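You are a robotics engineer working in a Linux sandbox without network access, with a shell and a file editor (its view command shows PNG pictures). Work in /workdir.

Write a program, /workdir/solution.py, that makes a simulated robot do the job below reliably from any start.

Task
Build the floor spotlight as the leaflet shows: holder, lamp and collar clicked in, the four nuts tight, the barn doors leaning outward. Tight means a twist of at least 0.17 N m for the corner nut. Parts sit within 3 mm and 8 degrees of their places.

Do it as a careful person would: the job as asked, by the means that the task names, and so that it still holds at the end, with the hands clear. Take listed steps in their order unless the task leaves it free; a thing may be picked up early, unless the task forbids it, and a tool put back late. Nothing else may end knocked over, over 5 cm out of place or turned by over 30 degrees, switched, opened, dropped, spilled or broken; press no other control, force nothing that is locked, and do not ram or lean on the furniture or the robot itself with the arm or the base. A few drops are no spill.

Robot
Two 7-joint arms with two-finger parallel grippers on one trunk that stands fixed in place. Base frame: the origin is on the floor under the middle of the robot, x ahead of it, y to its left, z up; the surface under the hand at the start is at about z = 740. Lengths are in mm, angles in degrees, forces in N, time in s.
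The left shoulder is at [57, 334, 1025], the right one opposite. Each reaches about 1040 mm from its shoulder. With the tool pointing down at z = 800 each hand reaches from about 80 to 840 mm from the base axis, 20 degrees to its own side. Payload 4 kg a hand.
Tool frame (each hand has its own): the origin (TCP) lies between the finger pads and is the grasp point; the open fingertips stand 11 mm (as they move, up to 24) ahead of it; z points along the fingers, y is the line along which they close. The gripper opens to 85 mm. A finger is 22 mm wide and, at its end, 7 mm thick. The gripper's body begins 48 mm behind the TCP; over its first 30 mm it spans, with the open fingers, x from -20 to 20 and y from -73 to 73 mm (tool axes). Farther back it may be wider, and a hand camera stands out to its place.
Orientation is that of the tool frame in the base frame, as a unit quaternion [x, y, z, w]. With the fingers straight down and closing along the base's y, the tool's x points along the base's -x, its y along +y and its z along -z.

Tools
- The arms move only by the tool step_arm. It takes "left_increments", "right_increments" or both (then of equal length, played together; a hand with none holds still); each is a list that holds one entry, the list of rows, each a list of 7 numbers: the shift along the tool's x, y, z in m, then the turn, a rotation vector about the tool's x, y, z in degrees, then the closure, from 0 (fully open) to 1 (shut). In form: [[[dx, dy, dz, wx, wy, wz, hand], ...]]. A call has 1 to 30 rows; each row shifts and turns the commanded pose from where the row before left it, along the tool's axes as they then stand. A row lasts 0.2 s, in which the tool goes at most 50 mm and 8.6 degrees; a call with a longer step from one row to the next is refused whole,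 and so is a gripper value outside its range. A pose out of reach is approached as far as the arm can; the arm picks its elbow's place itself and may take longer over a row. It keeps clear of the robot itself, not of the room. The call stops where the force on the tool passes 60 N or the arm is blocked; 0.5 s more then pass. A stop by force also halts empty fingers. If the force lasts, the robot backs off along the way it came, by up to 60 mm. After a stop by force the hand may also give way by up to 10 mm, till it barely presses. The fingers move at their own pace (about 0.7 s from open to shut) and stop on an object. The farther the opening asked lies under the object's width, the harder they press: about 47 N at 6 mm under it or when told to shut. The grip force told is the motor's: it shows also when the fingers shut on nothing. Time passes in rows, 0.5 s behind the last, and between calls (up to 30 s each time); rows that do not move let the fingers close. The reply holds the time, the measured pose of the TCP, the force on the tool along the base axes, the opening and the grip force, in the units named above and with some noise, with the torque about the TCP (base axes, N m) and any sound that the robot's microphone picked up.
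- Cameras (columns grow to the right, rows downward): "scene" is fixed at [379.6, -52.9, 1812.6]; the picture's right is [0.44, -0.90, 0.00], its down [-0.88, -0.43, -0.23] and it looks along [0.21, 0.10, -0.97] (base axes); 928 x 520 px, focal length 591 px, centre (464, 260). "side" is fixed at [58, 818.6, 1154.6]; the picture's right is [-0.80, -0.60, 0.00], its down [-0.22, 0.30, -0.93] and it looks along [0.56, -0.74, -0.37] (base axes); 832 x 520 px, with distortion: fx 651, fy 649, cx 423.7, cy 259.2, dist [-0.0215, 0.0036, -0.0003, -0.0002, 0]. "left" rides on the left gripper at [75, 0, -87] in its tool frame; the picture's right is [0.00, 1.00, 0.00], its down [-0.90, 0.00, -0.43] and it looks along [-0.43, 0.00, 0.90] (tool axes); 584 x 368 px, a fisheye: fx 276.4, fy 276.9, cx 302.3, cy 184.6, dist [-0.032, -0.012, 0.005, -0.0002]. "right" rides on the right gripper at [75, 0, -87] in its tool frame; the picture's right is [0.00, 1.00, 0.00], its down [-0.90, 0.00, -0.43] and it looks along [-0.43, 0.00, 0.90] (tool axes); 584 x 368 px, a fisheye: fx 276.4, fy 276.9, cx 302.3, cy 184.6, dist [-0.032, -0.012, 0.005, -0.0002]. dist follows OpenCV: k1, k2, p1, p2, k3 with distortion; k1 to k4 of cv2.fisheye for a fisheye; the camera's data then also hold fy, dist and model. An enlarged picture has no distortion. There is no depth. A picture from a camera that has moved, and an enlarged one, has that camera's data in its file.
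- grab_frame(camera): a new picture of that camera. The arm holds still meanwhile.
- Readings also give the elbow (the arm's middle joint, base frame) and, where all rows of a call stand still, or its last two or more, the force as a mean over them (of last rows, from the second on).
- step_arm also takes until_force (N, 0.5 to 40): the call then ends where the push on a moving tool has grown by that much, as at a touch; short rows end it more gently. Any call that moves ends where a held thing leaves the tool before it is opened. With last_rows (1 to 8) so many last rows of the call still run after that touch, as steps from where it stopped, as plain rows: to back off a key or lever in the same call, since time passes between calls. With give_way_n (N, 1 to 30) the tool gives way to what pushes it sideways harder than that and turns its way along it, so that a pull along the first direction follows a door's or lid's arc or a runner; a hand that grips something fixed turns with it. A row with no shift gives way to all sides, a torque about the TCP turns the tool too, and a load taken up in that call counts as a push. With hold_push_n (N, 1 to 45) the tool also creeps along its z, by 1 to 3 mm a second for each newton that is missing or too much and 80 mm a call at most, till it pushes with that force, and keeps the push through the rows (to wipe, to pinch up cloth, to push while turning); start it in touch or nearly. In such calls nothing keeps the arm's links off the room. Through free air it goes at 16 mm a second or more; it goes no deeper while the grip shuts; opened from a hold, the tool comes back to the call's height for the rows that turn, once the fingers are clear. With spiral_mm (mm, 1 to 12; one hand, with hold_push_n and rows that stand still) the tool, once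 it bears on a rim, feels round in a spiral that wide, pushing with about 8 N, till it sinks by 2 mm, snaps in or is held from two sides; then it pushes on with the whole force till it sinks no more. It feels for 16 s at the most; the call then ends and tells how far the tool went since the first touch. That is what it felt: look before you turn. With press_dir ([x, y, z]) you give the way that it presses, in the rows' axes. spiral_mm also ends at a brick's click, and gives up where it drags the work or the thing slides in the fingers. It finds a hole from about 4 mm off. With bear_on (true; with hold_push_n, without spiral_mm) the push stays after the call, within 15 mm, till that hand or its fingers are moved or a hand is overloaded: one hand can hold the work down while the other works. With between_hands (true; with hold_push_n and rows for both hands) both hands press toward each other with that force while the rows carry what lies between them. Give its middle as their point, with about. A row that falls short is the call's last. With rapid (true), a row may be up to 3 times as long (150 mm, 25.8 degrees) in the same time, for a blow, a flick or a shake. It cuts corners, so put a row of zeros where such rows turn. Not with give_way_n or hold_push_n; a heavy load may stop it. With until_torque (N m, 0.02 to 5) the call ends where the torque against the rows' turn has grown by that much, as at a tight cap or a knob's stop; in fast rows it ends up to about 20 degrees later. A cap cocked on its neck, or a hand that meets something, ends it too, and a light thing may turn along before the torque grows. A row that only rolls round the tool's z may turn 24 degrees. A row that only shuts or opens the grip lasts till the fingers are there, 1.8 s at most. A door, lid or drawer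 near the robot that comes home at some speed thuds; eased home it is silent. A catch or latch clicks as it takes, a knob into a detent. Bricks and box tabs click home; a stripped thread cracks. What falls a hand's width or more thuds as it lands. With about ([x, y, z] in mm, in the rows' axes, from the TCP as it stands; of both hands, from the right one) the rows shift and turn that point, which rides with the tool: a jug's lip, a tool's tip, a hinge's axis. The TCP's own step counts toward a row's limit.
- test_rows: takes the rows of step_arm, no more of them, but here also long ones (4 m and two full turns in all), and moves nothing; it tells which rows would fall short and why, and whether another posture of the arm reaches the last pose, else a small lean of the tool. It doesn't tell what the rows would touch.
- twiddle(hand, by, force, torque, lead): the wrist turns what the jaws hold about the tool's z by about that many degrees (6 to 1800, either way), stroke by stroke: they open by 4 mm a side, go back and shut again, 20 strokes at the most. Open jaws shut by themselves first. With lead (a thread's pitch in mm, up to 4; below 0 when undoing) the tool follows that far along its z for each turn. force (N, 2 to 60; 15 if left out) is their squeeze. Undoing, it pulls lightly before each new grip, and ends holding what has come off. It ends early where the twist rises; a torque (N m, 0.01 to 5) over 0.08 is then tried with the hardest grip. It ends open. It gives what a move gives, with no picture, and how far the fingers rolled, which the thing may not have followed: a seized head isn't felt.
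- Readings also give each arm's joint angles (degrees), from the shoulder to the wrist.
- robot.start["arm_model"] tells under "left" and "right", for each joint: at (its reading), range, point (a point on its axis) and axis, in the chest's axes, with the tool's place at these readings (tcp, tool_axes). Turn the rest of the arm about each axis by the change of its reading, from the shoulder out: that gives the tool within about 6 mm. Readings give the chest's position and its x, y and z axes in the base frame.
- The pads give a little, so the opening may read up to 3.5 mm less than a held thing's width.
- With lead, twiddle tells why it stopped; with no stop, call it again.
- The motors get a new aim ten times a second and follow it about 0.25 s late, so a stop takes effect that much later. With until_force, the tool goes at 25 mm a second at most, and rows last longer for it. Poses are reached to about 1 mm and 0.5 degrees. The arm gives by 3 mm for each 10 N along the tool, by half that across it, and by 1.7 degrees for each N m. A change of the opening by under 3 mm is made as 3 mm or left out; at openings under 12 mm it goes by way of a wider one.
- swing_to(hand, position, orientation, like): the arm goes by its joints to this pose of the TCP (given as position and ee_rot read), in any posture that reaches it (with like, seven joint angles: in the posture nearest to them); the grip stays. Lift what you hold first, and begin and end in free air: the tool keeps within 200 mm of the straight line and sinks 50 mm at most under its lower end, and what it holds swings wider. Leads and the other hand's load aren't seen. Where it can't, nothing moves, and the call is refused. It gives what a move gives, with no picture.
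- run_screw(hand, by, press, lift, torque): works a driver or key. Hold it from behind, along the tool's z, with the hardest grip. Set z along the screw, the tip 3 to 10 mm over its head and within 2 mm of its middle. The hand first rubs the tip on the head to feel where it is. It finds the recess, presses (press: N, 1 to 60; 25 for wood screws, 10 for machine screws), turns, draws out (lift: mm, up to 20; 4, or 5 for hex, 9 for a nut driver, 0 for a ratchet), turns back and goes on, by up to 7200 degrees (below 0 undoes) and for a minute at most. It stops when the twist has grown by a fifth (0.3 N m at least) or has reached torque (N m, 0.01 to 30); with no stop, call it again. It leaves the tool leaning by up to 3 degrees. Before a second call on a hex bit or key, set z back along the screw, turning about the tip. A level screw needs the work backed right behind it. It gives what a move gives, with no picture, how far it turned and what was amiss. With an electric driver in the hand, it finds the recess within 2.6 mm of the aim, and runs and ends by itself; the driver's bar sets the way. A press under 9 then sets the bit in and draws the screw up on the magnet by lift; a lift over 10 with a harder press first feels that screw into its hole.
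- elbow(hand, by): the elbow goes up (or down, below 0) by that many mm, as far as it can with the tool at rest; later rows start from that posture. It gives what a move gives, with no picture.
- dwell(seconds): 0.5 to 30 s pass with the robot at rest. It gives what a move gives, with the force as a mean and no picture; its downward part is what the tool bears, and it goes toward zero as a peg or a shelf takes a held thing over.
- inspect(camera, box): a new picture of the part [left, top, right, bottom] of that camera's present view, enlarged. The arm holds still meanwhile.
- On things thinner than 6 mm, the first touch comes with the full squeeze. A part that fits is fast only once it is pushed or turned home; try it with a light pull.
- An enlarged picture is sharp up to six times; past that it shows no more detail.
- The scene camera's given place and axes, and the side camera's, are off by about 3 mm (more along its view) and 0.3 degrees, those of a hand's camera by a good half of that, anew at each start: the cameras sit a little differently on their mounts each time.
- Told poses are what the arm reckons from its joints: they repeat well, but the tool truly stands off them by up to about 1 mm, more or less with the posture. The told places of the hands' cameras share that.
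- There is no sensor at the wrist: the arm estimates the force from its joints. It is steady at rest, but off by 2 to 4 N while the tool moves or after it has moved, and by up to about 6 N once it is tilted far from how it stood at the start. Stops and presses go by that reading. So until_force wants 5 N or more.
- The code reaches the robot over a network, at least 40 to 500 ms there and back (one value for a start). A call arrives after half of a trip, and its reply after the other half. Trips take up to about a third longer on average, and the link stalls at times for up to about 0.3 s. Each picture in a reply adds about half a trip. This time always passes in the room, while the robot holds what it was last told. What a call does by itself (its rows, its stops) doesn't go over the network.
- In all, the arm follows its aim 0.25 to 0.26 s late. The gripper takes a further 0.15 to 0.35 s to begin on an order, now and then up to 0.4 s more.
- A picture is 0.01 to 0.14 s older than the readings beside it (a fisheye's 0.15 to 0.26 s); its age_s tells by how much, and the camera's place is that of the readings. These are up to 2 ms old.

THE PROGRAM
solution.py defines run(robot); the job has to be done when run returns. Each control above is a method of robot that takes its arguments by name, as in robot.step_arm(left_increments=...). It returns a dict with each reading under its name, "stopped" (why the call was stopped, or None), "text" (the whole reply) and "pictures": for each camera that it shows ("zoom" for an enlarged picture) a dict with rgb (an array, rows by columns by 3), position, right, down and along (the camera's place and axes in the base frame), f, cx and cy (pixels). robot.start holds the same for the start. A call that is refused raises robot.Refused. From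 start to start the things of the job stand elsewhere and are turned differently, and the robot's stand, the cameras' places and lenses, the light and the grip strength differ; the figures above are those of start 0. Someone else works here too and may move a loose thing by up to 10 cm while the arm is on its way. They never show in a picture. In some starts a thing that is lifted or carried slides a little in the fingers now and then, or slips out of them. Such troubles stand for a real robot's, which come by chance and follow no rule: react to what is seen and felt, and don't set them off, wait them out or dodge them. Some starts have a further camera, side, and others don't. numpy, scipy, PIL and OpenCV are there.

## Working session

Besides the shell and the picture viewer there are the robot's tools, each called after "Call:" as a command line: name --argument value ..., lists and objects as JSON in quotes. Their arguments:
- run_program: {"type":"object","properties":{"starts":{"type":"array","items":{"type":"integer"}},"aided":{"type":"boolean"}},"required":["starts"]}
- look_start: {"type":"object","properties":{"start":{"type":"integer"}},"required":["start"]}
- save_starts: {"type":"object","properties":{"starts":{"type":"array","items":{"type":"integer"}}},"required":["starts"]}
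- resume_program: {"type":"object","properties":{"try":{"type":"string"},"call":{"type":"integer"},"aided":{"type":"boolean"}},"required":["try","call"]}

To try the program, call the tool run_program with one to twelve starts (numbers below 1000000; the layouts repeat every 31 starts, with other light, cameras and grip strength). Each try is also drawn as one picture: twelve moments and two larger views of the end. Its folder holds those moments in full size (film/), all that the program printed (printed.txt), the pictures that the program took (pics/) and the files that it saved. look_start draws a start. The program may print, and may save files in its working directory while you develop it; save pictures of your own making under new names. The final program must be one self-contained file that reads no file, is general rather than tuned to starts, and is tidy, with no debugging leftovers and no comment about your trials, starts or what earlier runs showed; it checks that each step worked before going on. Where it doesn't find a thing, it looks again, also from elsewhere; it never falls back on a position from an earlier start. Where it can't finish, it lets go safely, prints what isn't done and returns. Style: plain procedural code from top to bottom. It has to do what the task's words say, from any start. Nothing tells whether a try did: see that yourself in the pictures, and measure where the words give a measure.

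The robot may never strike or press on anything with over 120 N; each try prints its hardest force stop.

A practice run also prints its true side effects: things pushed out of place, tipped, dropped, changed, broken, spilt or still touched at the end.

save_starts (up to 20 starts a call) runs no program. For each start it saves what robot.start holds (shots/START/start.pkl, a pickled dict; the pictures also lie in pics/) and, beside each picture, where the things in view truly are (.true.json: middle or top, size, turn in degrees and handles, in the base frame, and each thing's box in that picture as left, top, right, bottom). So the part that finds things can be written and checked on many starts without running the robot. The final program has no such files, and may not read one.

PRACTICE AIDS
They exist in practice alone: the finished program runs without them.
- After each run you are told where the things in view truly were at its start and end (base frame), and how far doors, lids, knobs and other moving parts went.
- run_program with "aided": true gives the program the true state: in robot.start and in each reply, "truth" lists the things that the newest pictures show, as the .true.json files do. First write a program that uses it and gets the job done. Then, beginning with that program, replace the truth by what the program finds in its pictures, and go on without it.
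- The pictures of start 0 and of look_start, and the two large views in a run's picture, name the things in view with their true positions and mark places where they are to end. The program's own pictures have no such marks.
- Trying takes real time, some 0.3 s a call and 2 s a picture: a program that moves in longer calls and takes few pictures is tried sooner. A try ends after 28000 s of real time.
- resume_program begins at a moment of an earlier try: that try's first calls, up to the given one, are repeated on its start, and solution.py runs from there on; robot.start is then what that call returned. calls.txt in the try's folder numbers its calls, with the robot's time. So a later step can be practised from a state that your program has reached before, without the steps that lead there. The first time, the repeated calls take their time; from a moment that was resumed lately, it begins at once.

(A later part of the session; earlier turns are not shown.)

```bash
cd /workdir && cat dev/p1_arm.py dev/p2_mesh.py
```

```text
import cv2
import numpy as np
from scipy import ndimage
from scipy.spatial.transform import Rotation

TABLE = 740.0
HANDS = ("left", "right")
SIDE = {"left": 1, "right": -1}
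UPPER_ARM, FOREARM, WRIST_TO_TCP = 420.8, 314.4, 309.5
X, Y, Z = np.eye(3)

state = {}


# ---------------------------------------------------------------- frames (4 x 4, mm and degrees)

def shift(x=0.0, y=0.0, z=0.0):
    frame = np.eye(4)
    frame[:3, 3] = x, y, z
    return frame


def turn(vector):
    frame = np.eye(4)
    frame[:3, :3] = cv2.Rodrigues(np.radians(np.asarray(vector, float)))[0]
    return frame


def turn_x(angle):
    return turn(X * angle)


def turn_y(angle):
    return turn(Y * angle)


def turn_z(angle):
    return turn(Z * angle)


def inv(frame):
    return np.linalg.inv(frame)


def carry(frame, points):
    return np.asarray(points, float) @ frame[:3, :3].T + frame[:3, 3]


def norm(vector):
    return np.linalg.norm(vector, axis=-1)


def unit(vector):
    return vector / np.maximum(norm(vector), 1e-9)[..., None]


def turn_vector(frame):
    return Rotation.from_matrix(frame[:3, :3]).as_rotvec(degrees=True)


def angle_between(a, b):
    return float(np.degrees(np.arctan2(norm(np.cross(a, b)), np.dot(a, b))))


def turn_onto(a, b):
    """The shortest turn that takes direction a to direction b."""
    return turn(unit(np.cross(a, b)) * angle_between(a, b))


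def placed(frame, position):
    frame = frame.copy()
    frame[:3, 3] = position
    return frame


def heading(vector):
    return float(np.degrees(np.arctan2(vector[1], vector[0])))


def wrap(angle):
    return (angle + 180) % 360 - 180


DOWN = turn_y(180)


# ---------------------------------------------------------------- the arms

def call(control, **arguments):
    reply = getattr(state["robot"], control)(**arguments)
    state["readings"].update(reply)
    heard = " ".join(row for row in reply["text"].split("\n") if row.startswith("heard"))
    state["clicks"] += heard.count("snap") - heard.count("pop")
    return reply


def reading(hand, name):
    return np.array(state["readings"][hand + "_" + name], float)


def tool(hand):
    frame = shift(*reading(hand, "position"))
    frame[:3, :3] = Rotation.from_quat(reading(hand, "ee_rot")).as_matrix()
    return frame


def joints_for(hand, poses):
    """Swing and lift of the shoulder, bend of the elbow, and roll, pitch and spin of the wrist,
    with the elbow straight up. A wrist out of reach gives a bend of 0."""
    wrist = poses[..., :3, 3] - WRIST_TO_TCP * poses[..., :3, 2] - state["shoulder"][hand]
    length = norm(wrist)
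    swing = np.arctan2(wrist[..., 1], wrist[..., 0])
    bend = np.arccos(np.clip((length ** 2 - UPPER_ARM ** 2 - FOREARM ** 2) / (2 * UPPER_ARM * FOREARM), -1, 1))
    lift = np.arccos(wrist[..., 2] / length) - np.arctan2(FOREARM * np.sin(bend), UPPER_ARM + FOREARM * np.cos(bend))
    local = np.swapaxes(links("ZY", swing, lift + bend), -1, -2) @ poses[..., :3, :3]
    roll = (np.arctan2(local[..., 1, 2], local[..., 0, 2]) + np.pi / 2) % np.pi - np.pi / 2
    pitch = np.arctan2(local[..., 0, 2] * np.cos(roll) + local[..., 1, 2] * np.sin(roll), local[..., 2, 2])
    rest = np.swapaxes(links("ZY", roll, pitch), -1, -2) @ local
    return np.degrees(np.stack([swing, lift, bend, roll, pitch, np.arctan2(-rest[..., 1, 0], -rest[..., 0, 0])], -1))


def links(axes, *angles):
    angles = np.stack(angles, -1)
    return Rotation.from_euler(axes, angles.reshape(-1, len(axes))).as_matrix().reshape(*angles.shape[:-1], 3, 3)


def pose_for(hand, joints):
    swing, lift, bend, roll, pitch, spin = np.radians(joints)
    upper, fore, pose = links("ZY", swing, lift), links("ZY", swing, lift + bend), np.eye(4)
    pose[:3, :3] = fore @ links("ZYZ", roll, pitch, spin + np.pi)
    return placed(pose, state["shoulder"][hand] + UPPER_ARM * upper[:, 2] + FOREARM * fore[:, 2] + WRIST_TO_TCP * pose[:3, 2])


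def strain(hand, poses):
    """How awkward the poses are for the arm: 0 when easy, infinite when out of reach."""
    swing, lift, bend, _, pitch, spin = np.moveaxis(joints_for(hand, poses), -1, 0)
    margins = np.stack([(bend - 12) / 20, (135 - bend) / 20, (113 - np.abs(pitch)) / 10, (145 - np.abs(spin)) / 50,
                        (lift - 3) / 15, (swing * SIDE[hand] + 70) / 20])
    return np.where((margins > 0).all(0), (np.clip(1 - margins, 0, None) ** 2).sum(0), np.inf)


def between(start, end, count):
    """Poses along the straight way from start to end, the start left out."""
    vector = turn_vector(inv(start) @ end)
    return [placed(start @ turn(vector * part), start[:3, 3] * (1 - part) + end[:3, 3] * part)
            for part in np.arange(1, count + 1) / count]


def rows_between(start, end, stride=46.0):
    return max(norm(end[:3, 3] - start[:3, 3]) / stride, norm(turn_vector(inv(start) @ end)) / 8)


def straight(start, end, stride=46.0):
    return between(start, end, int(rows_between(start, end, stride)) + 1)


def follow(hand, poses, **options):
    """Plays the poses as rows, and keeps the pose that the arm aims at in step with its readings. Returns the last reply."""
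    for first in range(0, len(poses), 26):
        path = [state["aim"][hand], *straight(state["aim"][hand], poses[first]), *poses[first + 1:first + 26]]
        steps = [inv(before) @ after for before, after in zip(path, path[1:])]
        rows = [[float(value) for value in (*step[:3, 3] / 1000, *turn_vector(step), state["closure"][hand])] for step in steps]
        reply = call("step_arm", **{hand + "_increments": [rows]}, **options)
        miss, ended = norm(path[-1][:3, 3] - tool(hand)[:3, 3]), reply["stopped"] or "hold_push_n" in options
        state["aim"][hand] = tool(hand) if ended or miss > 1.8 else between(path[-1], tool(hand), 2)[0]
        if ended or miss > 15:
            break
    return reply


def line(hand, pose, stride=46.0, **options):
    return follow(hand, straight(state["aim"][hand], pose, stride), **options)


def set_grip(hand, width):
    state["closure"][hand] = float(np.clip(1 - width / 85, 0, 1))
    follow(hand, [state["aim"][hand]])
    return float(reading(hand, "grip_width"))


def swing(hand, pose):
    like = np.insert(joints_for(hand, pose), 2, 0) * [-SIDE[hand], 1, 1, 1, SIDE[hand], 1, SIDE[hand]]
    reply = call("swing_to", hand=hand, position=pose[:3, 3].tolist(), like=like.tolist(),
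                 orientation=Rotation.from_matrix(pose[:3, :3]).as_quat().tolist())
    state["aim"][hand] = tool(hand) if reply["stopped"] else pose


def arc(hand, start, end):
    """Poses from start to end along which the joints turn evenly, the wrist's spin unwinding as it must."""
    first, last = joints_for(hand, start), joints_for(hand, end)
    actual = reading(hand, "joint angles")[6] * SIDE[hand]
    first[5] = actual + wrap(first[5] - actual) if abs(first[5]) > 145 else first[5]
    fine = [pose_for(hand, joints) for joints in np.linspace(first, last, 25)]
    lengths = np.cumsum([0] + [rows_between(a, b) for a, b in zip(fine, fine[1:])])
    parts = np.interp(np.linspace(0, lengths[-1], int(lengths[-1]) + 2), lengths, np.linspace(0, 1, 25))
    return [pose_for(hand, first + (last - first) * part) for part in parts[1:-1]] + [end]


# ---------------------------------------------------------------- solids and their edges

def loft(rings, ends=True):
    """Faces of a solid whose cross-sections are the rings (anticlockwise, from the bottom up)."""
    faces = [np.array([low[index - 1], low[index], high[index], high[index - 1]])
             for low, high in zip(rings, rings[1:]) for index in range(len(low))]
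    return faces + ([rings[0][::-1], rings[-1]] if ends else [])


def prism(outline, bottom, top):
    return loft([np.array([(x, y, z) for x, y in outline], float) for z in (bottom, top)])


def box(x0, x1, y0, y1, z0, z1):
    return prism([(x0, y0), (x1, y0), (x1, y1), (x0, y1)], z0, z1)


def lathe(profile, sides=32):
    """A turned solid from (radius, height) pairs; a profile that ends where it began gives a tube."""
    angles = (np.arange(sides) + 0.5) * 2 * np.pi / sides
    circle = np.c_[np.cos(angles), np.sin(angles), np.zeros(sides)] / (np.cos(np.pi / 4) if sides == 4 else 1)
    return loft([circle * radius + Z * height for radius, height in profile], profile[0] != profile[-1])


def moved(frame, faces):
    return [carry(frame, face) for face in faces]


def round_about(faces, count=4):
    return [face for index in range(count) for face in moved(turn_z(360 * index / count), faces)]


def shape_of(faces, spacing=2.0):
    """Points along the edges of the faces, with the normals that meet there, and the faces as triangles."""
    normals = [unit(np.cross(face, np.roll(face, -1, 0)).sum(0)) for face in faces]
    open_edges, points = {}, []
    for face, normal in zip(faces, normals):
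        for a, b in zip(face, np.roll(face, -1, 0)):
            key_a, key_b = tuple(a.round(3)), tuple(b.round(3))
            other = open_edges.pop((key_b, key_a), None)
            if other is None:
                open_edges[key_a, key_b] = normal
            elif other @ normal < 0.9999:
                count = int(norm(b - a) / spacing + 0.47) or 1
                points += [(a + (b - a) * (index + 0.5) / count, unit(b - a), normal, other) for index in range(count)]
    points = np.array(points)
    triangles, facing = map(np.array, zip(*[((face[0], face[index], face[index + 1]), normal)
                                            for face, normal in zip(faces, normals) for index in range(1, len(face) - 1)]))
    areas = np.clip((np.cross(triangles[:, 1] - triangles[:, 0], triangles[:, 2] - triangles[:, 0]) * facing).sum(1), 0, None) / 2
    chance = np.random.default_rng(0)
    picked = chance.choice(len(areas), int(np.clip(areas.sum() / 16, 300, 2500)), p=areas / areas.sum())
    skin = (triangles[picked] * chance.dirichlet((1, 1, 1), len(picked))[..., None]).sum(1)
    return {"points": points[:, 0], "tangents": points[:, 1], "normals": points[:, 2:], "triangles": triangles,
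            "sharp": (points[:, 2] * points[:, 3]).sum(1) < 0.85, "facing": facing, "skin": skin}


def middle_of(shape):
    return (shape["points"].min(0) + shape["points"].max(0)) / 2


def radius_of(shape):
    return norm(shape["points"] - middle_of(shape)).max()


def hidden(eye, points, shape):
    """Which points (in the shape's frame) the shape hides from the eye."""
    corners = (shape["triangles"] - eye).astype(np.float32)
    corners = corners[(corners[:, 0] * shape["facing"]).sum(1) < 0]
    if not len(corners) or not len(points):
        return np.zeros(len(points), bool)
    rays = (points - eye).astype(np.float32)
    planes = [np.cross(corners[:, index], corners[:, (index + 1) % 3]) for index in range(3)]
    sides = [rays @ plane.T for plane in planes]
    volume = (planes[0] * corners[:, 2]).sum(1)
    inside = (sides[0] <= 0) & (sides[1] <= 0) & (sides[2] <= 0)
    nearer = (sides[0] + sides[1] + sides[2]) * (1 - 0.4 / norm(rays))[:, None] < volume
    return (inside & nearer).any(1)


def visible_edges(shape, pose, picture, blockers=(), most=900):
    """Indices of the edge points that the picture can show."""
    eye = carry(inv(pose), picture["pose"][:3, 3])
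    front = np.einsum("ijk,ik->ij", shape["normals"], eye - shape["points"]) > 0
    chosen = np.flatnonzero(np.where(shape["sharp"], front.any(1), front[:, 0] != front[:, 1]))
    pixels = project(picture, carry(pose, shape["points"][chosen]))
    height, width = picture["image"].shape[:2]
    chosen = chosen[((pixels > 4) & (pixels < (width - 5, height - 5))).all(1)]
    chosen = chosen[::len(chosen) // most + 1]
    lifted = shape["points"] + 0.06 * shape["normals"].sum(1)
    for other, other_pose in ((shape, pose), *blockers):
        into = inv(other_pose)
        chosen = chosen[~hidden(carry(into, picture["pose"][:3, 3]), carry(into @ pose, lifted[chosen]), other)]
    return chosen


# ---------------------------------------------------------------- fitting a shape to pictures

def camera_pose(data):
    frame = shift(*data["position"])
    frame[:3, :3] = Rotation.from_matrix(np.c_[data["right"], data["down"], data["along"]]).as_matrix()
    return frame


def as_picture(data, correction=np.eye(4)):
    return {"image": cv2.GaussianBlur(data["rgb"].astype(np.float32), (0, 0), 0.9), "f": data["f"],
            "centre": np.array([data["cx"], data["cy"]]) - 0.5, "pose": camera_pose(data) @ correction}


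def project(picture, points):
    local = carry(inv(picture["pose"]), points)
    return picture["f"] * local[..., :2] / np.maximum(local[..., 2:], 1.0) + picture["centre"]


def sample(image, pixels):
    flat = pixels.reshape(len(pixels), -1, 2).astype(np.float32)
    values = cv2.remap(image, flat, None, cv2.INTER_LINEAR, borderMode=cv2.BORDER_REPLICATE)
    return values.reshape(*pixels.shape[:-1], -1)


def measure_edges(picture, points, tangents, reach):
    """For each edge point: the offsets (mm) and strengths of the picture's edges beside it,
    and the direction in space along which the offsets count."""
    pixels = project(picture, points)
    along = project(picture, points + tangents * 0.1) - pixels
    rays = points - picture["pose"][:3, 3]
    sideways = unit(np.cross(rays, tangents))
    foreshortened = norm(np.cross(unit(rays), tangents)) < 0.25
    along = unit(along)
    across = along[:, ::-1] * (-1, 1)
    scale = ((project(picture, points + sideways * 0.1) - pixels) * across).sum(1) * 10
    steps = int(reach * np.median(np.abs(scale))) + 4
    offsets = np.arange(-steps, steps + 1)
    spots = pixels[:, None, None] + offsets[None, :, None, None] * across[:, None, None] \
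        + np.array([-2.5, 0, 2.5])[None, None, :, None] * along[:, None, None]
    profile = sample(picture["image"], spots).mean(2)
    slope = norm(profile[:, 2:] - profile[:, :-2])
    before, here, after = slope[:, :-2], slope[:, 1:-1], slope[:, 2:]
    contrast = (here - 1.5) / (profile[:, 2:-2].mean(2) + 25)
    strength = np.where((here > before) & (here >= after), np.clip(contrast, 0, None), 0)
    strength = strength ** 2 / (strength ** 2 + 0.07 ** 2) * ~foreshortened[:, None]
    place = offsets[2:-2] + 0.5 * (after - before) / np.maximum(2 * here - before - after, 1e-6)
    best = np.argsort(-strength, axis=1)[:, :5]
    found = np.take_along_axis(np.clip(place, -steps, steps), best, 1) / np.where(np.abs(scale) < 1e-3, 1, scale)[:, None]
    return found, np.take_along_axis(strength, best, 1), sideways


def nudged(pose, pivot, change):
    """The pose shifted by change[:3] and turned about the pivot by change[3:], in base axes."""
    return shift(*(pivot + change[:3])) @ turn(change[3:]) @ shift(*-pivot) @ pose


def fit(shape, pose, pictures, play, blockers=(), widths=(1.5, 0.7, 0.3), axes=np.eye(3), prior=None):
    """Moves the pose till the shape's edges lie on the pictures' edges.

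    play: how far the pose is expected to lie off the prior, along and about the given axes (mm, degrees).
    Returns the pose and the share of the edges that were found."""
    prior = pose if prior is None else prior
    middle = middle_of(shape)
    basis = np.kron(np.eye(2), axes)
    stiffness = basis @ np.diag(1 / np.square(play)) @ basis.T
    score = 0.0
    for width in widths:
        pivot, parts = carry(pose, middle), []
        for picture in pictures:
            chosen = visible_edges(shape, pose, picture, blockers)
            if len(chosen) > 5:
                points = carry(pose, shape["points"][chosen])
                found, strength, sideways = measure_edges(picture, points, shape["tangents"][chosen] @ pose[:3, :3].T, 3 * width)
                grain = norm(points - picture["pose"][:3, 3]) / picture["f"]
                parts.append((found, strength, np.c_[sideways, np.radians(np.cross(points - pivot, sideways))], grain))
        if not parts:
            return pose, 0.0
        found, strength, jacobian, grain = (np.concatenate(column) for column in zip(*parts))
        strayed = np.r_[pivot - carry(prior, middle), turn_vector(pose @ inv(prior))]
        change = np.zeros(6)
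        for spread in np.geomspace(width, width * 0.45, 6):
            spreads = np.hypot(spread, 0.5 * grain)[:, None]
            misses = found - (jacobian @ change)[:, None]
            likely = strength * np.exp(-0.5 * (misses / spreads) ** 2)
            weights = likely / (likely.sum(1, keepdims=True) + 0.15) / (8 * spreads ** 2)
            normal = jacobian.T @ (jacobian * weights.sum(1, keepdims=True))
            change = np.linalg.solve(normal + stiffness, jacobian.T @ (weights * found).sum(1) - stiffness @ strayed)
        pose = nudged(pose, pivot, change)
        misses = (found - (jacobian @ change)[:, None]) / np.hypot(0.3, 0.8 * grain)[:, None]
        score = float((strength * np.exp(-0.5 * misses ** 2)).max(1).mean())
    return pose, score
```

```bash
cd /workdir && cat dev/p3_parts.py dev/p4_find.py
```

```text
# ---------------------------------------------------------------- the things on the table

FLOOR, POST_TOP, STUD = 33.6, 114.0, 47.5
LEAN = 24.2
TIGHT = 0.17


def ring_at(radius, height, sides=24):
    """A thin band that stands for the mouth of a hole."""
    return lathe([(radius, height - 0.01), (radius, height + 0.01)], sides)


def chassis_faces():
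    post = prism([(38, 38), (43, 38), (43, 43), (47.1, 43), (47.1, 38), (52, 38), (52, 52), (38, 52), (38, 47.1),
                  (43.02, 47.1), (43.02, 43.02), (38, 43.02)], FLOOR, POST_TOP)
    stud = moved(shift(STUD, STUD), lathe([(2.95, POST_TOP), (2.95, 130.5), (1.85, 132)], 12))
    yoke = box(52.1, 55.9, -13, 13, FLOOR, 66) + box(57, 60.7, -15, 15, 8, 69.7) \
        + moved(shift(z=53.6) @ turn_y(90), lathe([(14.4, 65), (14.4, 77.8)], 16))
    return box(-85, 85, -70, 70, 0, 8) + box(-52, 52, -52, 52, 30, FLOOR) + round_about(post + stud) \
        + round_about(yoke, 2) + lathe([(5.2, FLOOR), (5.2, 38.3), (3.4, 39.5)], 16)


def rack_faces(half_width, height):
    cheeks = [box(-half_width, half_width, y, y + 6, 6, height) for slot in SLOTS for y in (slot - 8.1, slot + 2.1)]
    return box(-half_width - 0.05, half_width + 0.05, -89, 89, 0, 6) + sum(cheeks, [])


def oblong(x, y0, y1, z):
    return np.array([(-x, y0, z), (x, y0, z), (x, y1, z), (-x, y1, z)], float)


def collar_faces():
    slot_floor = oblong(15.7, 32.62, 38.1, 10)
    pocket = loft([slot_floor, oblong(18.5, 32.6, 41, 8), oblong(18.5, 32.6, 41, 24.6),
                   oblong(15.7, 32.62, 38.1, 24.6), slot_floor], ends=False)
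    return lathe([(29.8, 0), (32.6, 0), (32.6, 24.6), (29.8, 24.6), (29.8, 0)], 4) + round_about(pocket)


def leaf_faces():
    """The origin lies in the bend; the tab points down and the blade leans toward +y."""
    blade = prism([(-17.6, 0), (17.6, 0), (27, 9.2), (34, 44.6), (-34, 44.6), (-27, 9.2)], -1.3, 1.3)
    tab = loft([oblong(14, -0.25, 1.85, -15.7), oblong(15, -1.25, 2.85, -14), oblong(15, -1.25, 2.85, 0.5)])
    return moved(turn_x(90 - LEAN), blade) + tab


SLOTS = (-63, -21, 21, 63)
PANEL = box(-42.3, 42.3, -1.5, 1.5, 0, 79)
FACES = {
    "leaflet": moved(turn_y(28.2), box(0, 4, -208, 208, 0, 316) + box(-0.5, 0, -190, -106, 11, 83)),
    "chassis": chassis_faces(),
    "stocked rack": rack_faces(35, 30) + sum((moved(shift(0, slot, 6), PANEL) for slot in SLOTS), []),
    "panel rack": rack_faces(35, 30),
    "leaf rack": rack_faces(25, 20.5),
    "mount": box(-56, 56, -56, 56, 0, 7.8) + box(-28.8, 28.8, -28.8, 28.8, 7.8, 13.7) + ring_at(24.1, 13.7, 32)
    + round_about(moved(shift(STUD, STUD), ring_at(3.9, 7.8, 12))),
    "collar": collar_faces(),
    "filter": box(-28.8, 28.8, -28.8, 28.8, 0, 4) + box(-10, 10, -27.5, -23.5, 4, 24) + ring_at(22.6, 4, 32),
    "ring": lathe([(22, 0), (24, 0), (25, 1), (25, 3.8), (28, 3.8), (28, 20), (22, 20), (22, 0)]),
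    "reflector": lathe([(12.7, 0), (17, 0), (28, 21.5), (28, 30), (25.4, 30), (25.4, 22.5), (12.7, 2), (12.7, 0)]),
    "lens": lathe([(22, 0), (23, 1), (23, 7), (27, 7), (27, 19), (22.4, 19), (22.4, 17)]),
    "block": box(-17, 17, -17, 17, 0, 14) + ring_at(7.4, 14, 16),
    "rest": round_about(box(26, 34, -49, 49, 0, 8), 2) + box(-26, 26, -5, 5, 0, 5),
    "holder": lathe([(5.5, 5), (5.5, 0), (12, 0), (12, 24), (7.1, 24), (7.1, 13)], 24),
    "nut": lathe([(3.2, 0), (6.5, 0), (6.5, 4), (11.2, 4), (11.2, 14), (3.2, 14), (3.2, 0)], 24),
    "lamp": lathe([(5.5, 0), (6.5, 1), (6.5, 16), (7.5, 16), (7.5, 38), (1.8, 43)], 24),
    "louvred panel": PANEL,
    "plain panel": PANEL,
    "leaf": leaf_faces(),
}

# Ranges of brightness, of red over blue and of red over green, as logarithms measured against the table.
GLARE = [((0.18, 2), (-0.1, 1), (-0.05, 0.15))]
DARK = [((-3, -0.35), (-0.15, 0.06), (-0.08, 0.06))]
WOOD = [((-1.5, 0.3), (0.3, 1.4), (0.1, 0.4))]
BRASS = [((-1.4, 0.5), (0.25, 3), (0.0, 0.4))] + GLARE
ORANGE = [((-1.5, 0.4), (0.5, 4), (0.38, 1.2))]
YELLOW = [((-0.5, 0.6), (0.25, 2), (-0.05, 0.14))]
TEAL = [((-2.5, 0.3), (-2, -0.25), (-2, -0.2))]
GLASS = [((-0.1, 0.6), (-0.2, -0.06), (-0.1, 0))] + GLARE
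CREAM = [((-0.3, 0.6), (0.1, 0.35), (0, 0.1))] + GLARE
STEEL = [((-0.8, -0.25), (-0.1, 0.02), (-0.05, 0.03))] + GLARE
BARE = [((-0.15, 0.15), (-0.04, 0.04), (-0.04, 0.04))]


def kind_of(colour, fold, count=1, lies=(np.eye(4),), yaws=None, lift=0.0, least=0.4, loose=True):
    """fold: how many like sides the thing has about its z, 0 for a round thing; lies: how it is apt to lie."""
    return {"colour": colour, "fold": fold or 1, "round": not fold, "count": count, "lies": lies, "lift": lift,
            "yaws": yaws or (360 / fold if fold else 0), "least": least, "loose": loose}


KINDS = {
    "leaflet": kind_of(ORANGE, 1, lies=(turn_z(-75),), yaws=150, least=0.2, loose=False),
    "chassis": kind_of(DARK, 2, least=0.27),
    "leaf rack": kind_of(WOOD, 2, least=0.2, loose=False),
    "stocked rack": kind_of(WOOD, 2, least=0.2, loose=False),
    "panel rack": kind_of(WOOD, 2, least=0.2, loose=False),
    "collar": kind_of(DARK, 4, least=0.5),
    "mount": kind_of(DARK, 4, lift=6),
    "filter": kind_of(ORANGE, 1),
    "lens": kind_of(GLASS, 0),
    "ring": kind_of(DARK, 0, least=0.58),
    "reflector": kind_of(STEEL, 0),
    "leaf": kind_of(DARK, 1, 4, (turn_x(90 + LEAN), turn_x(-73)), least=0.7),
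    "block": kind_of(WOOD, 4, least=0.5, loose=False),
    "rest": kind_of(WOOD, 2, loose=False),
    "lamp": kind_of(YELLOW, 0, lies=(turn_x(90),), yaws=360, least=0.38),
    "holder": kind_of(CREAM, 0),
    "nut": kind_of(BRASS, 0, 4),
    "louvred panel": kind_of(DARK, 2, 2, (turn_x(90),), 180, least=0.6),
    "plain panel": kind_of(TEAL, 2, 2, (turn_x(90),), 180),
}


def painted(kind, shape):
    """Adds the points that bear the thing's telling colour, and the one among them by which it is sought."""
    x, y, z = shape["skin"].T
    paint = shape["skin"][{"chassis": z < 8.1, "lamp": z > 18, "stocked rack": (z < 30) & (np.abs(x) < 36),
                           "filter": np.hypot(x, y) > 24}.get(kind, z < np.inf)][:110]
    if kind == "leaflet":
        paint = carry(turn_y(28.2), [(-1, side + 8 * np.cos(angle), 46 + 8 * np.sin(angle)) for side in (-148, 158) for angle in range(9)])
    bare = paint if kind in ("leaf", "lamp") else paint[~hidden(Z * 2000, paint, shape)]
    return {**shape, "paint": paint, "anchor": bare[norm(bare - ((78, 62, 8) if kind == "chassis" else bare.mean(0))).argmin()]}


SHAPES = {kind: painted(kind, shape_of(faces)) for kind, faces in FACES.items()}


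def step_of(kind, host, seat, entry, yaws=(0,), proud=0.0, push=None):
    """host: the part that guides this one; entry: how far above its seat it first meets the host; proud: how far above
    it the part stays till it is pushed or screwed home; push: the height and the opening of the fingers that click it in."""
    return [{"kind": kind, "host": host, "seat": turn_z(yaw) @ seat, "entry": entry, "proud": proud, "push": push} for yaw in yaws]


# The steps of the leaflet, each with its part's seat on the chassis.
STEPS = step_of("holder", "chassis", shift(z=FLOOR), 6, proud=2.4, push=(24, 0)) \
    + step_of("reflector", "chassis", shift(z=FLOOR), 24) \
    + step_of("lamp", "holder", shift(z=FLOOR + 13.5), 10.5, proud=2.4, push=(43, 0)) \
    + step_of("ring", "reflector", shift(z=FLOOR + 24.5), 5.5) \
    + step_of("louvred panel", "chassis", shift(0, 45.05, FLOOR), 80.5, (0, 180)) \
    + step_of("plain panel", "chassis", shift(0, 45.05, FLOOR), 80.5, (90, 270)) \
    + step_of("mount", "chassis", shift(z=POST_TOP), 18) \
    + step_of("nut", "chassis", shift(STUD, STUD, POST_TOP + 7.8), 10.2, (0, 90, 180, 270), proud=6.3) \
    + step_of("lens", "mount", shift(z=POST_TOP + 6.7), 7) \
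    + step_of("collar", "mount", shift(z=POST_TOP + 7.8), 6, proud=2.4, push=(24.6, 56)) \
    + step_of("filter", "collar", shift(z=POST_TOP + 25.7), 7) \
    + step_of("leaf", "collar", shift(0, 34.55, POST_TOP + 33.5), 14.6, (0, 90, 180, 270))


# ---------------------------------------------------------------- searching a picture for a shape

def plan_view(pictures, low, high, grain):
    """The pictures of one camera, laid together as if it looked straight down on that part of the table."""
    eye, (width, height) = pictures[0]["pose"][:3, 3], (np.subtract(high, low) / grain).astype(int)
    image = np.zeros((height, width, 3), np.float32)
    onto_table = np.array([[grain, 0, low[0]], [0, -grain, high[1]], [0, 0, TABLE], [0, 0, 1]])
    for picture in pictures:
        lens = np.array([[picture["f"], 0, picture["centre"][0]], [0, picture["f"], picture["centre"][1]], [0, 0, 1]])
        blurred = cv2.GaussianBlur(picture["image"], (0, 0), 0.3 * grain * picture["f"] / (eye[2] - TABLE))
        cv2.warpPerspective(blurred, lens @ inv(picture["pose"])[:3] @ onto_table, (width, height), image,
                            cv2.WARP_INVERSE_MAP | cv2.INTER_LINEAR, cv2.BORDER_TRANSPARENT)
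    return {"image": image, "pose": shift(*eye) @ turn_x(180), "f": (eye[2] - TABLE) / grain, "grain": grain,
            "centre": np.array([eye[0] - low[0], high[1] - eye[1]]) / grain}


def at_height(view, pixel, height):
    ray = view["pose"][:3, :3] @ np.append((pixel - view["centre"]) / view["f"], 1)
    return view["pose"][:3, 3] + ray * (height - view["pose"][2, 3]) / ray[2]


def tints_of(view):
    """Brightness, red over blue and red over green, as logarithms and measured against the table around."""
    image, stride = view["image"] + 4, int(15 / view["grain"])
    small = image[stride // 2::stride, stride // 2::stride].copy()
    small = small[tuple(ndimage.distance_transform_edt(small.max(2) < 5, return_distances=False, return_indices=True))]
    table = cv2.blur(ndimage.percentile_filter(small, 75, size=(23, 23, 1)), (5, 5))
    red, green, blue = np.moveaxis(np.log(image / cv2.resize(table, image.shape[1::-1])), 2, 0)
    return (red + green + blue) / 3, red - blue, red - green


def likeness(tints, colour):
    return np.max([np.prod([np.clip(1 - np.maximum(low - tint, tint - high) / soft, 0, 1)
                            for tint, (low, high), soft in zip(tints, ranges, (0.15, 0.06, 0.05))], 0) for ranges in colour], 0)


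def edge_layers(image):
    """How much of an edge there is at each pixel, for each of eight directions."""
    logs = np.log(image + 25)
    dx, dy = cv2.Sobel(logs, -1, 1, 0, scale=1 / 8), cv2.Sobel(logs, -1, 0, 1, scale=1 / 8)
    doubled = np.dstack([(dx * dx - dy * dy).sum(2), 2 * (dx * dy).sum(2)])
    power = norm(doubled)
    return [np.clip(doubled @ np.float32((np.cos(angle), np.sin(angle))) / (power + 1e-9), 0, 1) ** 2 * power / (power + 0.05 ** 2)
            for angle in np.arange(8) * np.pi / 4]


def stacked(layers, paint, spread):
    layers = np.array([cv2.blur(cv2.dilate(layer, np.ones((spread, spread))), (3, 3)) for layer in layers])
    return np.vstack([*(layers - 0.6 * layers.mean(0)) * 1.2, paint])


def visible_paint(shape, pose, view):
    return shape["paint"][~hidden(carry(inv(pose), view["pose"][:3, 3]), shape["paint"], shape)]


def scores_at(shape, pose, view, stack, offsets, aspects):
    """How well the view shows the shape at the pose, shifted across the view by each of the offsets (pixels).
    aspects remembers which points show from which side."""
    seen = inv(view["pose"]) @ pose
    side = tuple(np.round(unit(seen[:3, 3] @ seen[:3, :3]) * 7))
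    if side not in aspects:
        chosen, paint = visible_edges(shape, pose, view, most=130), visible_paint(shape, pose, view)
        edges = shape["points"][chosen]
        aspects[side] = len(edges), np.vstack([edges + shape["tangents"][chosen], edges, paint, shape["anchor"]])
    count, points = aspects[side]
    if count < 8 or len(points) < 2 * count + 2:
        return np.zeros(len(offsets))
    local = np.float32(carry(seen, points))
    pixels = local[:, :2] / local[:, 2:] * np.float32(view["f"]) + np.float32(view["centre"])
    along, pixels, scale = pixels[:count] - pixels[count:2 * count], pixels[count:], local[-1, 2] / local[count:, 2]
    size = cv2.contourArea(cv2.convexHull(pixels)) ** 0.25
    pixels[:count, 1] += np.round(np.arctan2(along[:, 0], -along[:, 1]) * 8 / np.pi) % 8 * len(view["image"])
    pixels[count:, 1] += 8 * len(view["image"])
    columns, rows = (offsets[:, (axis, 2)] @ np.array([scale, pixels[:, axis]]) for axis in (0, 1))
    weights = np.float32(np.repeat((0.65 / count, 0.35 / (len(pixels) - count)), (count, len(pixels) - count)))
    return (cv2.remap(stack, columns, rows, cv2.INTER_NEAREST) @ weights - 0.3) * size


def slack_of(kind):
    return float(np.clip(radius_of(SHAPES[kind]) / 16, 1.5, 5))


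def search(kind, lies, view, layers, paint, region):
    """Poses, the likeliest first, at which the view may show the thing with its anchor in the region."""
    shape, stride = SHAPES[kind], round(slack_of(kind) / view["grain"])
    stack, found = stacked(layers, paint, stride | 1), []
    count, labels = cv2.connectedComponents(np.uint8(region[::stride, ::stride]))
    for label in range(1, count):
        spots = np.argwhere(labels == label)[:, ::-1] * stride
        cells = (spots - spots.min(0)) // min(250 / view["grain"], 170 * stride) @ (1, 100)
        for cell in np.unique(cells):
            here, aspects = spots[cells == cell], {}
            middle = here.mean(0)
            offsets = np.float32(np.c_[here - middle, np.ones(len(here))])
            for lie in lies:
                anchor = carry(lie, shape["anchor"])
                scores = scores_at(shape, shift(*at_height(view, middle, anchor[2]) - anchor) @ lie, view, stack, offsets, aspects)
                found += [(scores[index], here[index], anchor, lie) for index in np.argsort(-scores)[:1 + 150 // len(lies)]]
    return [shift(*at_height(view, best, anchor[2]) - anchor) @ lie
            for score, best, anchor, lie in sorted(found, key=lambda item: -item[0])[:600] if score > 0]


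def resting(kind, frame, lift=0.0):
    return shift(z=TABLE + lift - carry(frame, SHAPES[kind]["points"])[:, 2].min()) @ frame


def usual_lies(kind):
    step = np.degrees(1.6 * slack_of(kind) / radius_of(SHAPES[kind]))
    return [resting(kind, turn_z(yaw) @ lie, KINDS[kind]["lift"])
            for lie in KINDS[kind]["lies"] for yaw in np.arange(0, KINDS[kind]["yaws"] + 1e-3, step)]


def any_lies(kind):
    index = np.arange(9 if KINDS[kind]["round"] else 100) + 0.5
    slopes = np.degrees(np.arccos(1 - 2 * index / len(index)))
    return [resting(kind, turn_z(yaw) @ turn_x(slope) @ turn_z(137.5 * spin), 3)
            for spin, slope in zip(index, slopes) for yaw in range(0, 360, 12)]


def apart(kind, first, second):
    """The farthest that a point of the thing lies from where any of its like would lie at the other pose."""
    points = SHAPES[kind]["points"][::7] * ((0, 0, 1) if KINDS[kind]["round"] else 1)
    return min(norm(carry(first @ same, points) - carry(second, points)).max() for same in symmetries(kind))


def symmetries(kind):
    return [turn_z(360 * index / KINDS[kind]["fold"]) for index in range(KINDS[kind]["fold"])]


def silhouette(shape, pose, view):
    mask = np.zeros(view["image"].shape[:2], np.uint8)
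    for triangle in project(view, carry(pose, shape["triangles"])):
        cv2.fillConvexPoly(mask, np.int32(triangle.round()), 1)
    return cv2.dilate(mask, np.ones((3, 3))) > 0


def showing(pictures, kind, pose):
    points = carry(pose, SHAPES[kind]["points"][::9])
    return [picture for picture in pictures
            if (np.abs(project(picture, points) / picture["image"].shape[1::-1] - 0.5) < 0.5).all(1).any()]


def solids(near, reach, without=()):
    """Shape and pose of the known things about a point."""
    return [(SHAPES[thing["kind"]], thing["pose"]) for thing in state["things"]
            if not any(thing is other for other in without)
            and norm(centre_of(thing) - near) < reach + radius_of(SHAPES[thing["kind"]])]


def centre_of(thing):
    return carry(thing["pose"], middle_of(SHAPES[thing["kind"]]))


def rating(kind, pose, score, view, paint):
    spots = project(view, carry(pose, visible_paint(SHAPES[kind], pose, view)))
    if len(spots) < 3:
        return 0.0
    narrow = min(cv2.minAreaRect(np.float32(spots))[1]) * view["grain"]
    return score * np.sqrt(sample(paint, spots[None]).mean() * (min(1, narrow / 16) if kind == "leaf" else 1))


def distinct(kind, poses, most):
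    kept = []
    for pose in poses:
        if len(kept) < most and all(apart(kind, pose, other) > min(5 * slack_of(kind), 12) for other in kept):
            kept.append(pose)
    return kept


def blobs(paint, slack, most):
    """The thickest patches of a colour, somewhat widened."""
    count, labels = cv2.connectedComponents(cv2.dilate(np.uint8(cv2.blur(paint, (3, 3)) > 0.5), np.ones((int(2 * slack) | 1,) * 2)))
    weights = np.bincount(labels.ravel(), cv2.distanceTransform(np.uint8(paint > 0.5), cv2.DIST_L2, 3).ravel() ** 2)[1:]
    return np.isin(labels, np.argsort(-weights)[:most] + 1)


def table_of(view, tints):
    """The outline of the bare, bright surface that lies before the robot."""
    (left, top), (right, bottom) = project(view, [(450, 500, TABLE), (850, -200, TABLE)]).astype(int)
    green = view["image"][..., 1]
    bare = (likeness(tints, BARE) > 0.5) & (green > 0.6 * np.percentile(green[top:bottom, left:right], 70))
    labels = cv2.connectedComponents(cv2.erode(np.uint8(bare), np.ones((3, 3))))[1]
    table = labels == np.bincount(labels[top:bottom, left:right].ravel(), minlength=2)[1:].argmax() + 1
    return cv2.convexHull(cv2.findNonZero(np.uint8(table)))[:, 0]


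def covered(thing, view, tints):
    """The pixels that a known thing accounts for. Parts may lie on the bare wooden things."""
    mask = silhouette(SHAPES[thing["kind"]], thing["pose"], view)
    return mask & (likeness(tints, WOOD) > 0.3) if KINDS[thing["kind"]]["colour"] is WOOD else mask


def of_kind(kind):
    return [thing for thing in state["things"] if thing["kind"] == kind]


def stocked_rack(pose, view, tints):
    """The rack and the panels in its slots; the two bluest are the plain ones."""
    poses = [pose @ shift(0, slot, 6) for slot in SLOTS]
    top = [(x, y, z) for x in range(-30, 31, 5) for y in (-1, 0, 1) for z in (70, 78)]
    order = np.argsort([sample(tints[2], project(view, carry(panel, top))[None]).mean() for panel in poses])
    return [{"kind": "panel rack", "pose": pose}] + [
        {"kind": "plain panel" if rank < 2 else "louvred panel", "pose": poses[index]} for rank, index in enumerate(order)]


def find_missing(pictures, view, tints, free, usual, least=None):
    """Adds what the free part of the view shows of the things not known: as they are apt to lie, or lying any way."""
    layers = edge_layers(view["image"])
    for thing in state["things"]:
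        free = free & ~covered(thing, view, tints)
    for kind, facts in KINDS.items():
        wanted = facts["count"] - len(of_kind("panel rack" if kind == "stocked rack" else kind))
        if not wanted or least and not facts["loose"] or kind == "chassis" and not usual:
            continue
        shape, slack, paint = SHAPES[kind], slack_of(kind), likeness(tints, facts["colour"]) * free
        region = blobs(paint, slack, 4 * wanted + 6 if usual else wanted + 1)
        poses = search(kind, usual_lies(kind) if usual else any_lies(kind), view, layers, paint, region)
        play = (5, 5, 5 if facts["lift"] else 0.5, 0.5, 0.5, 5) if usual else (5, 5, 2, 8, 8, 8)
        fitted = [fit(shape, pose, showing(pictures, kind, pose), play, solids(pose[:3, 3], radius_of(shape)), (slack, slack / 2, 0.5))
                  for pose in distinct(kind, poses, (6 + 5 * wanted) * (1 if usual else 3))]
        fitted = [item for item in fitted if all(kind != other or norm(item[0][:3, 3] - place) > 25 for other, place in state["refuted"])]
        for _ in range(wanted if fitted else 0):
            ratings = [rating(kind, pose, score, view, paint) for pose, score in fitted]
            if max(ratings) < (least or facts["least"]):
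                break
            pose = fitted[np.argmax(ratings)][0]
            new = stocked_rack(pose, view, tints) if kind == "stocked rack" else [{"kind": kind, "pose": pose, "unsure": bool(least)}]
            state["things"] += new
            for thing in new:
                free = free & ~covered(thing, view, tints)
            paint = paint * free


def within(outline, view, margin=0):
    """The pixels that show the inside of an outline on the table, widened by the margin, but not the leaflet's shadow."""
    pixels = np.int32(project(view, np.c_[outline, np.full(len(outline), TABLE)]))
    mask = cv2.fillConvexPoly(np.zeros(view["image"].shape[:2], np.uint8), pixels, 1)
    mask = cv2.dilate(mask, np.ones((int(2 * margin / view["grain"]) | 1,) * 2)) * (view["image"].max(2) > 0)
    for leaflet in of_kind("leaflet"):
        shadow = np.int32(project(view, carry(leaflet["pose"], [(-8, -220, 0), (-8, 220, 0), (900, 320, 0), (900, -320, 0)])))
        cv2.fillConvexPoly(mask, shadow, 0)
    return mask > 0


def missing():
    return [kind for kind, facts in KINDS.items() if facts["loose"] and len(of_kind(kind)) < facts["count"]]


def read_table(pictures, view):
    """Seeks what is missing in ever less usual places and poses."""
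    tints = tints_of(view)
    if "table" not in state:
        state["table"] = np.float32([at_height(view, pixel, TABLE)[:2] for pixel in table_of(view, tints)])
    for margin, usual, least in ((0, True, None), (0, False, 0.5), (50, True, 0.45)):
        if missing() or not least:
            find_missing(pictures, view, tints, within(state["table"], view, margin), usual, least)
```

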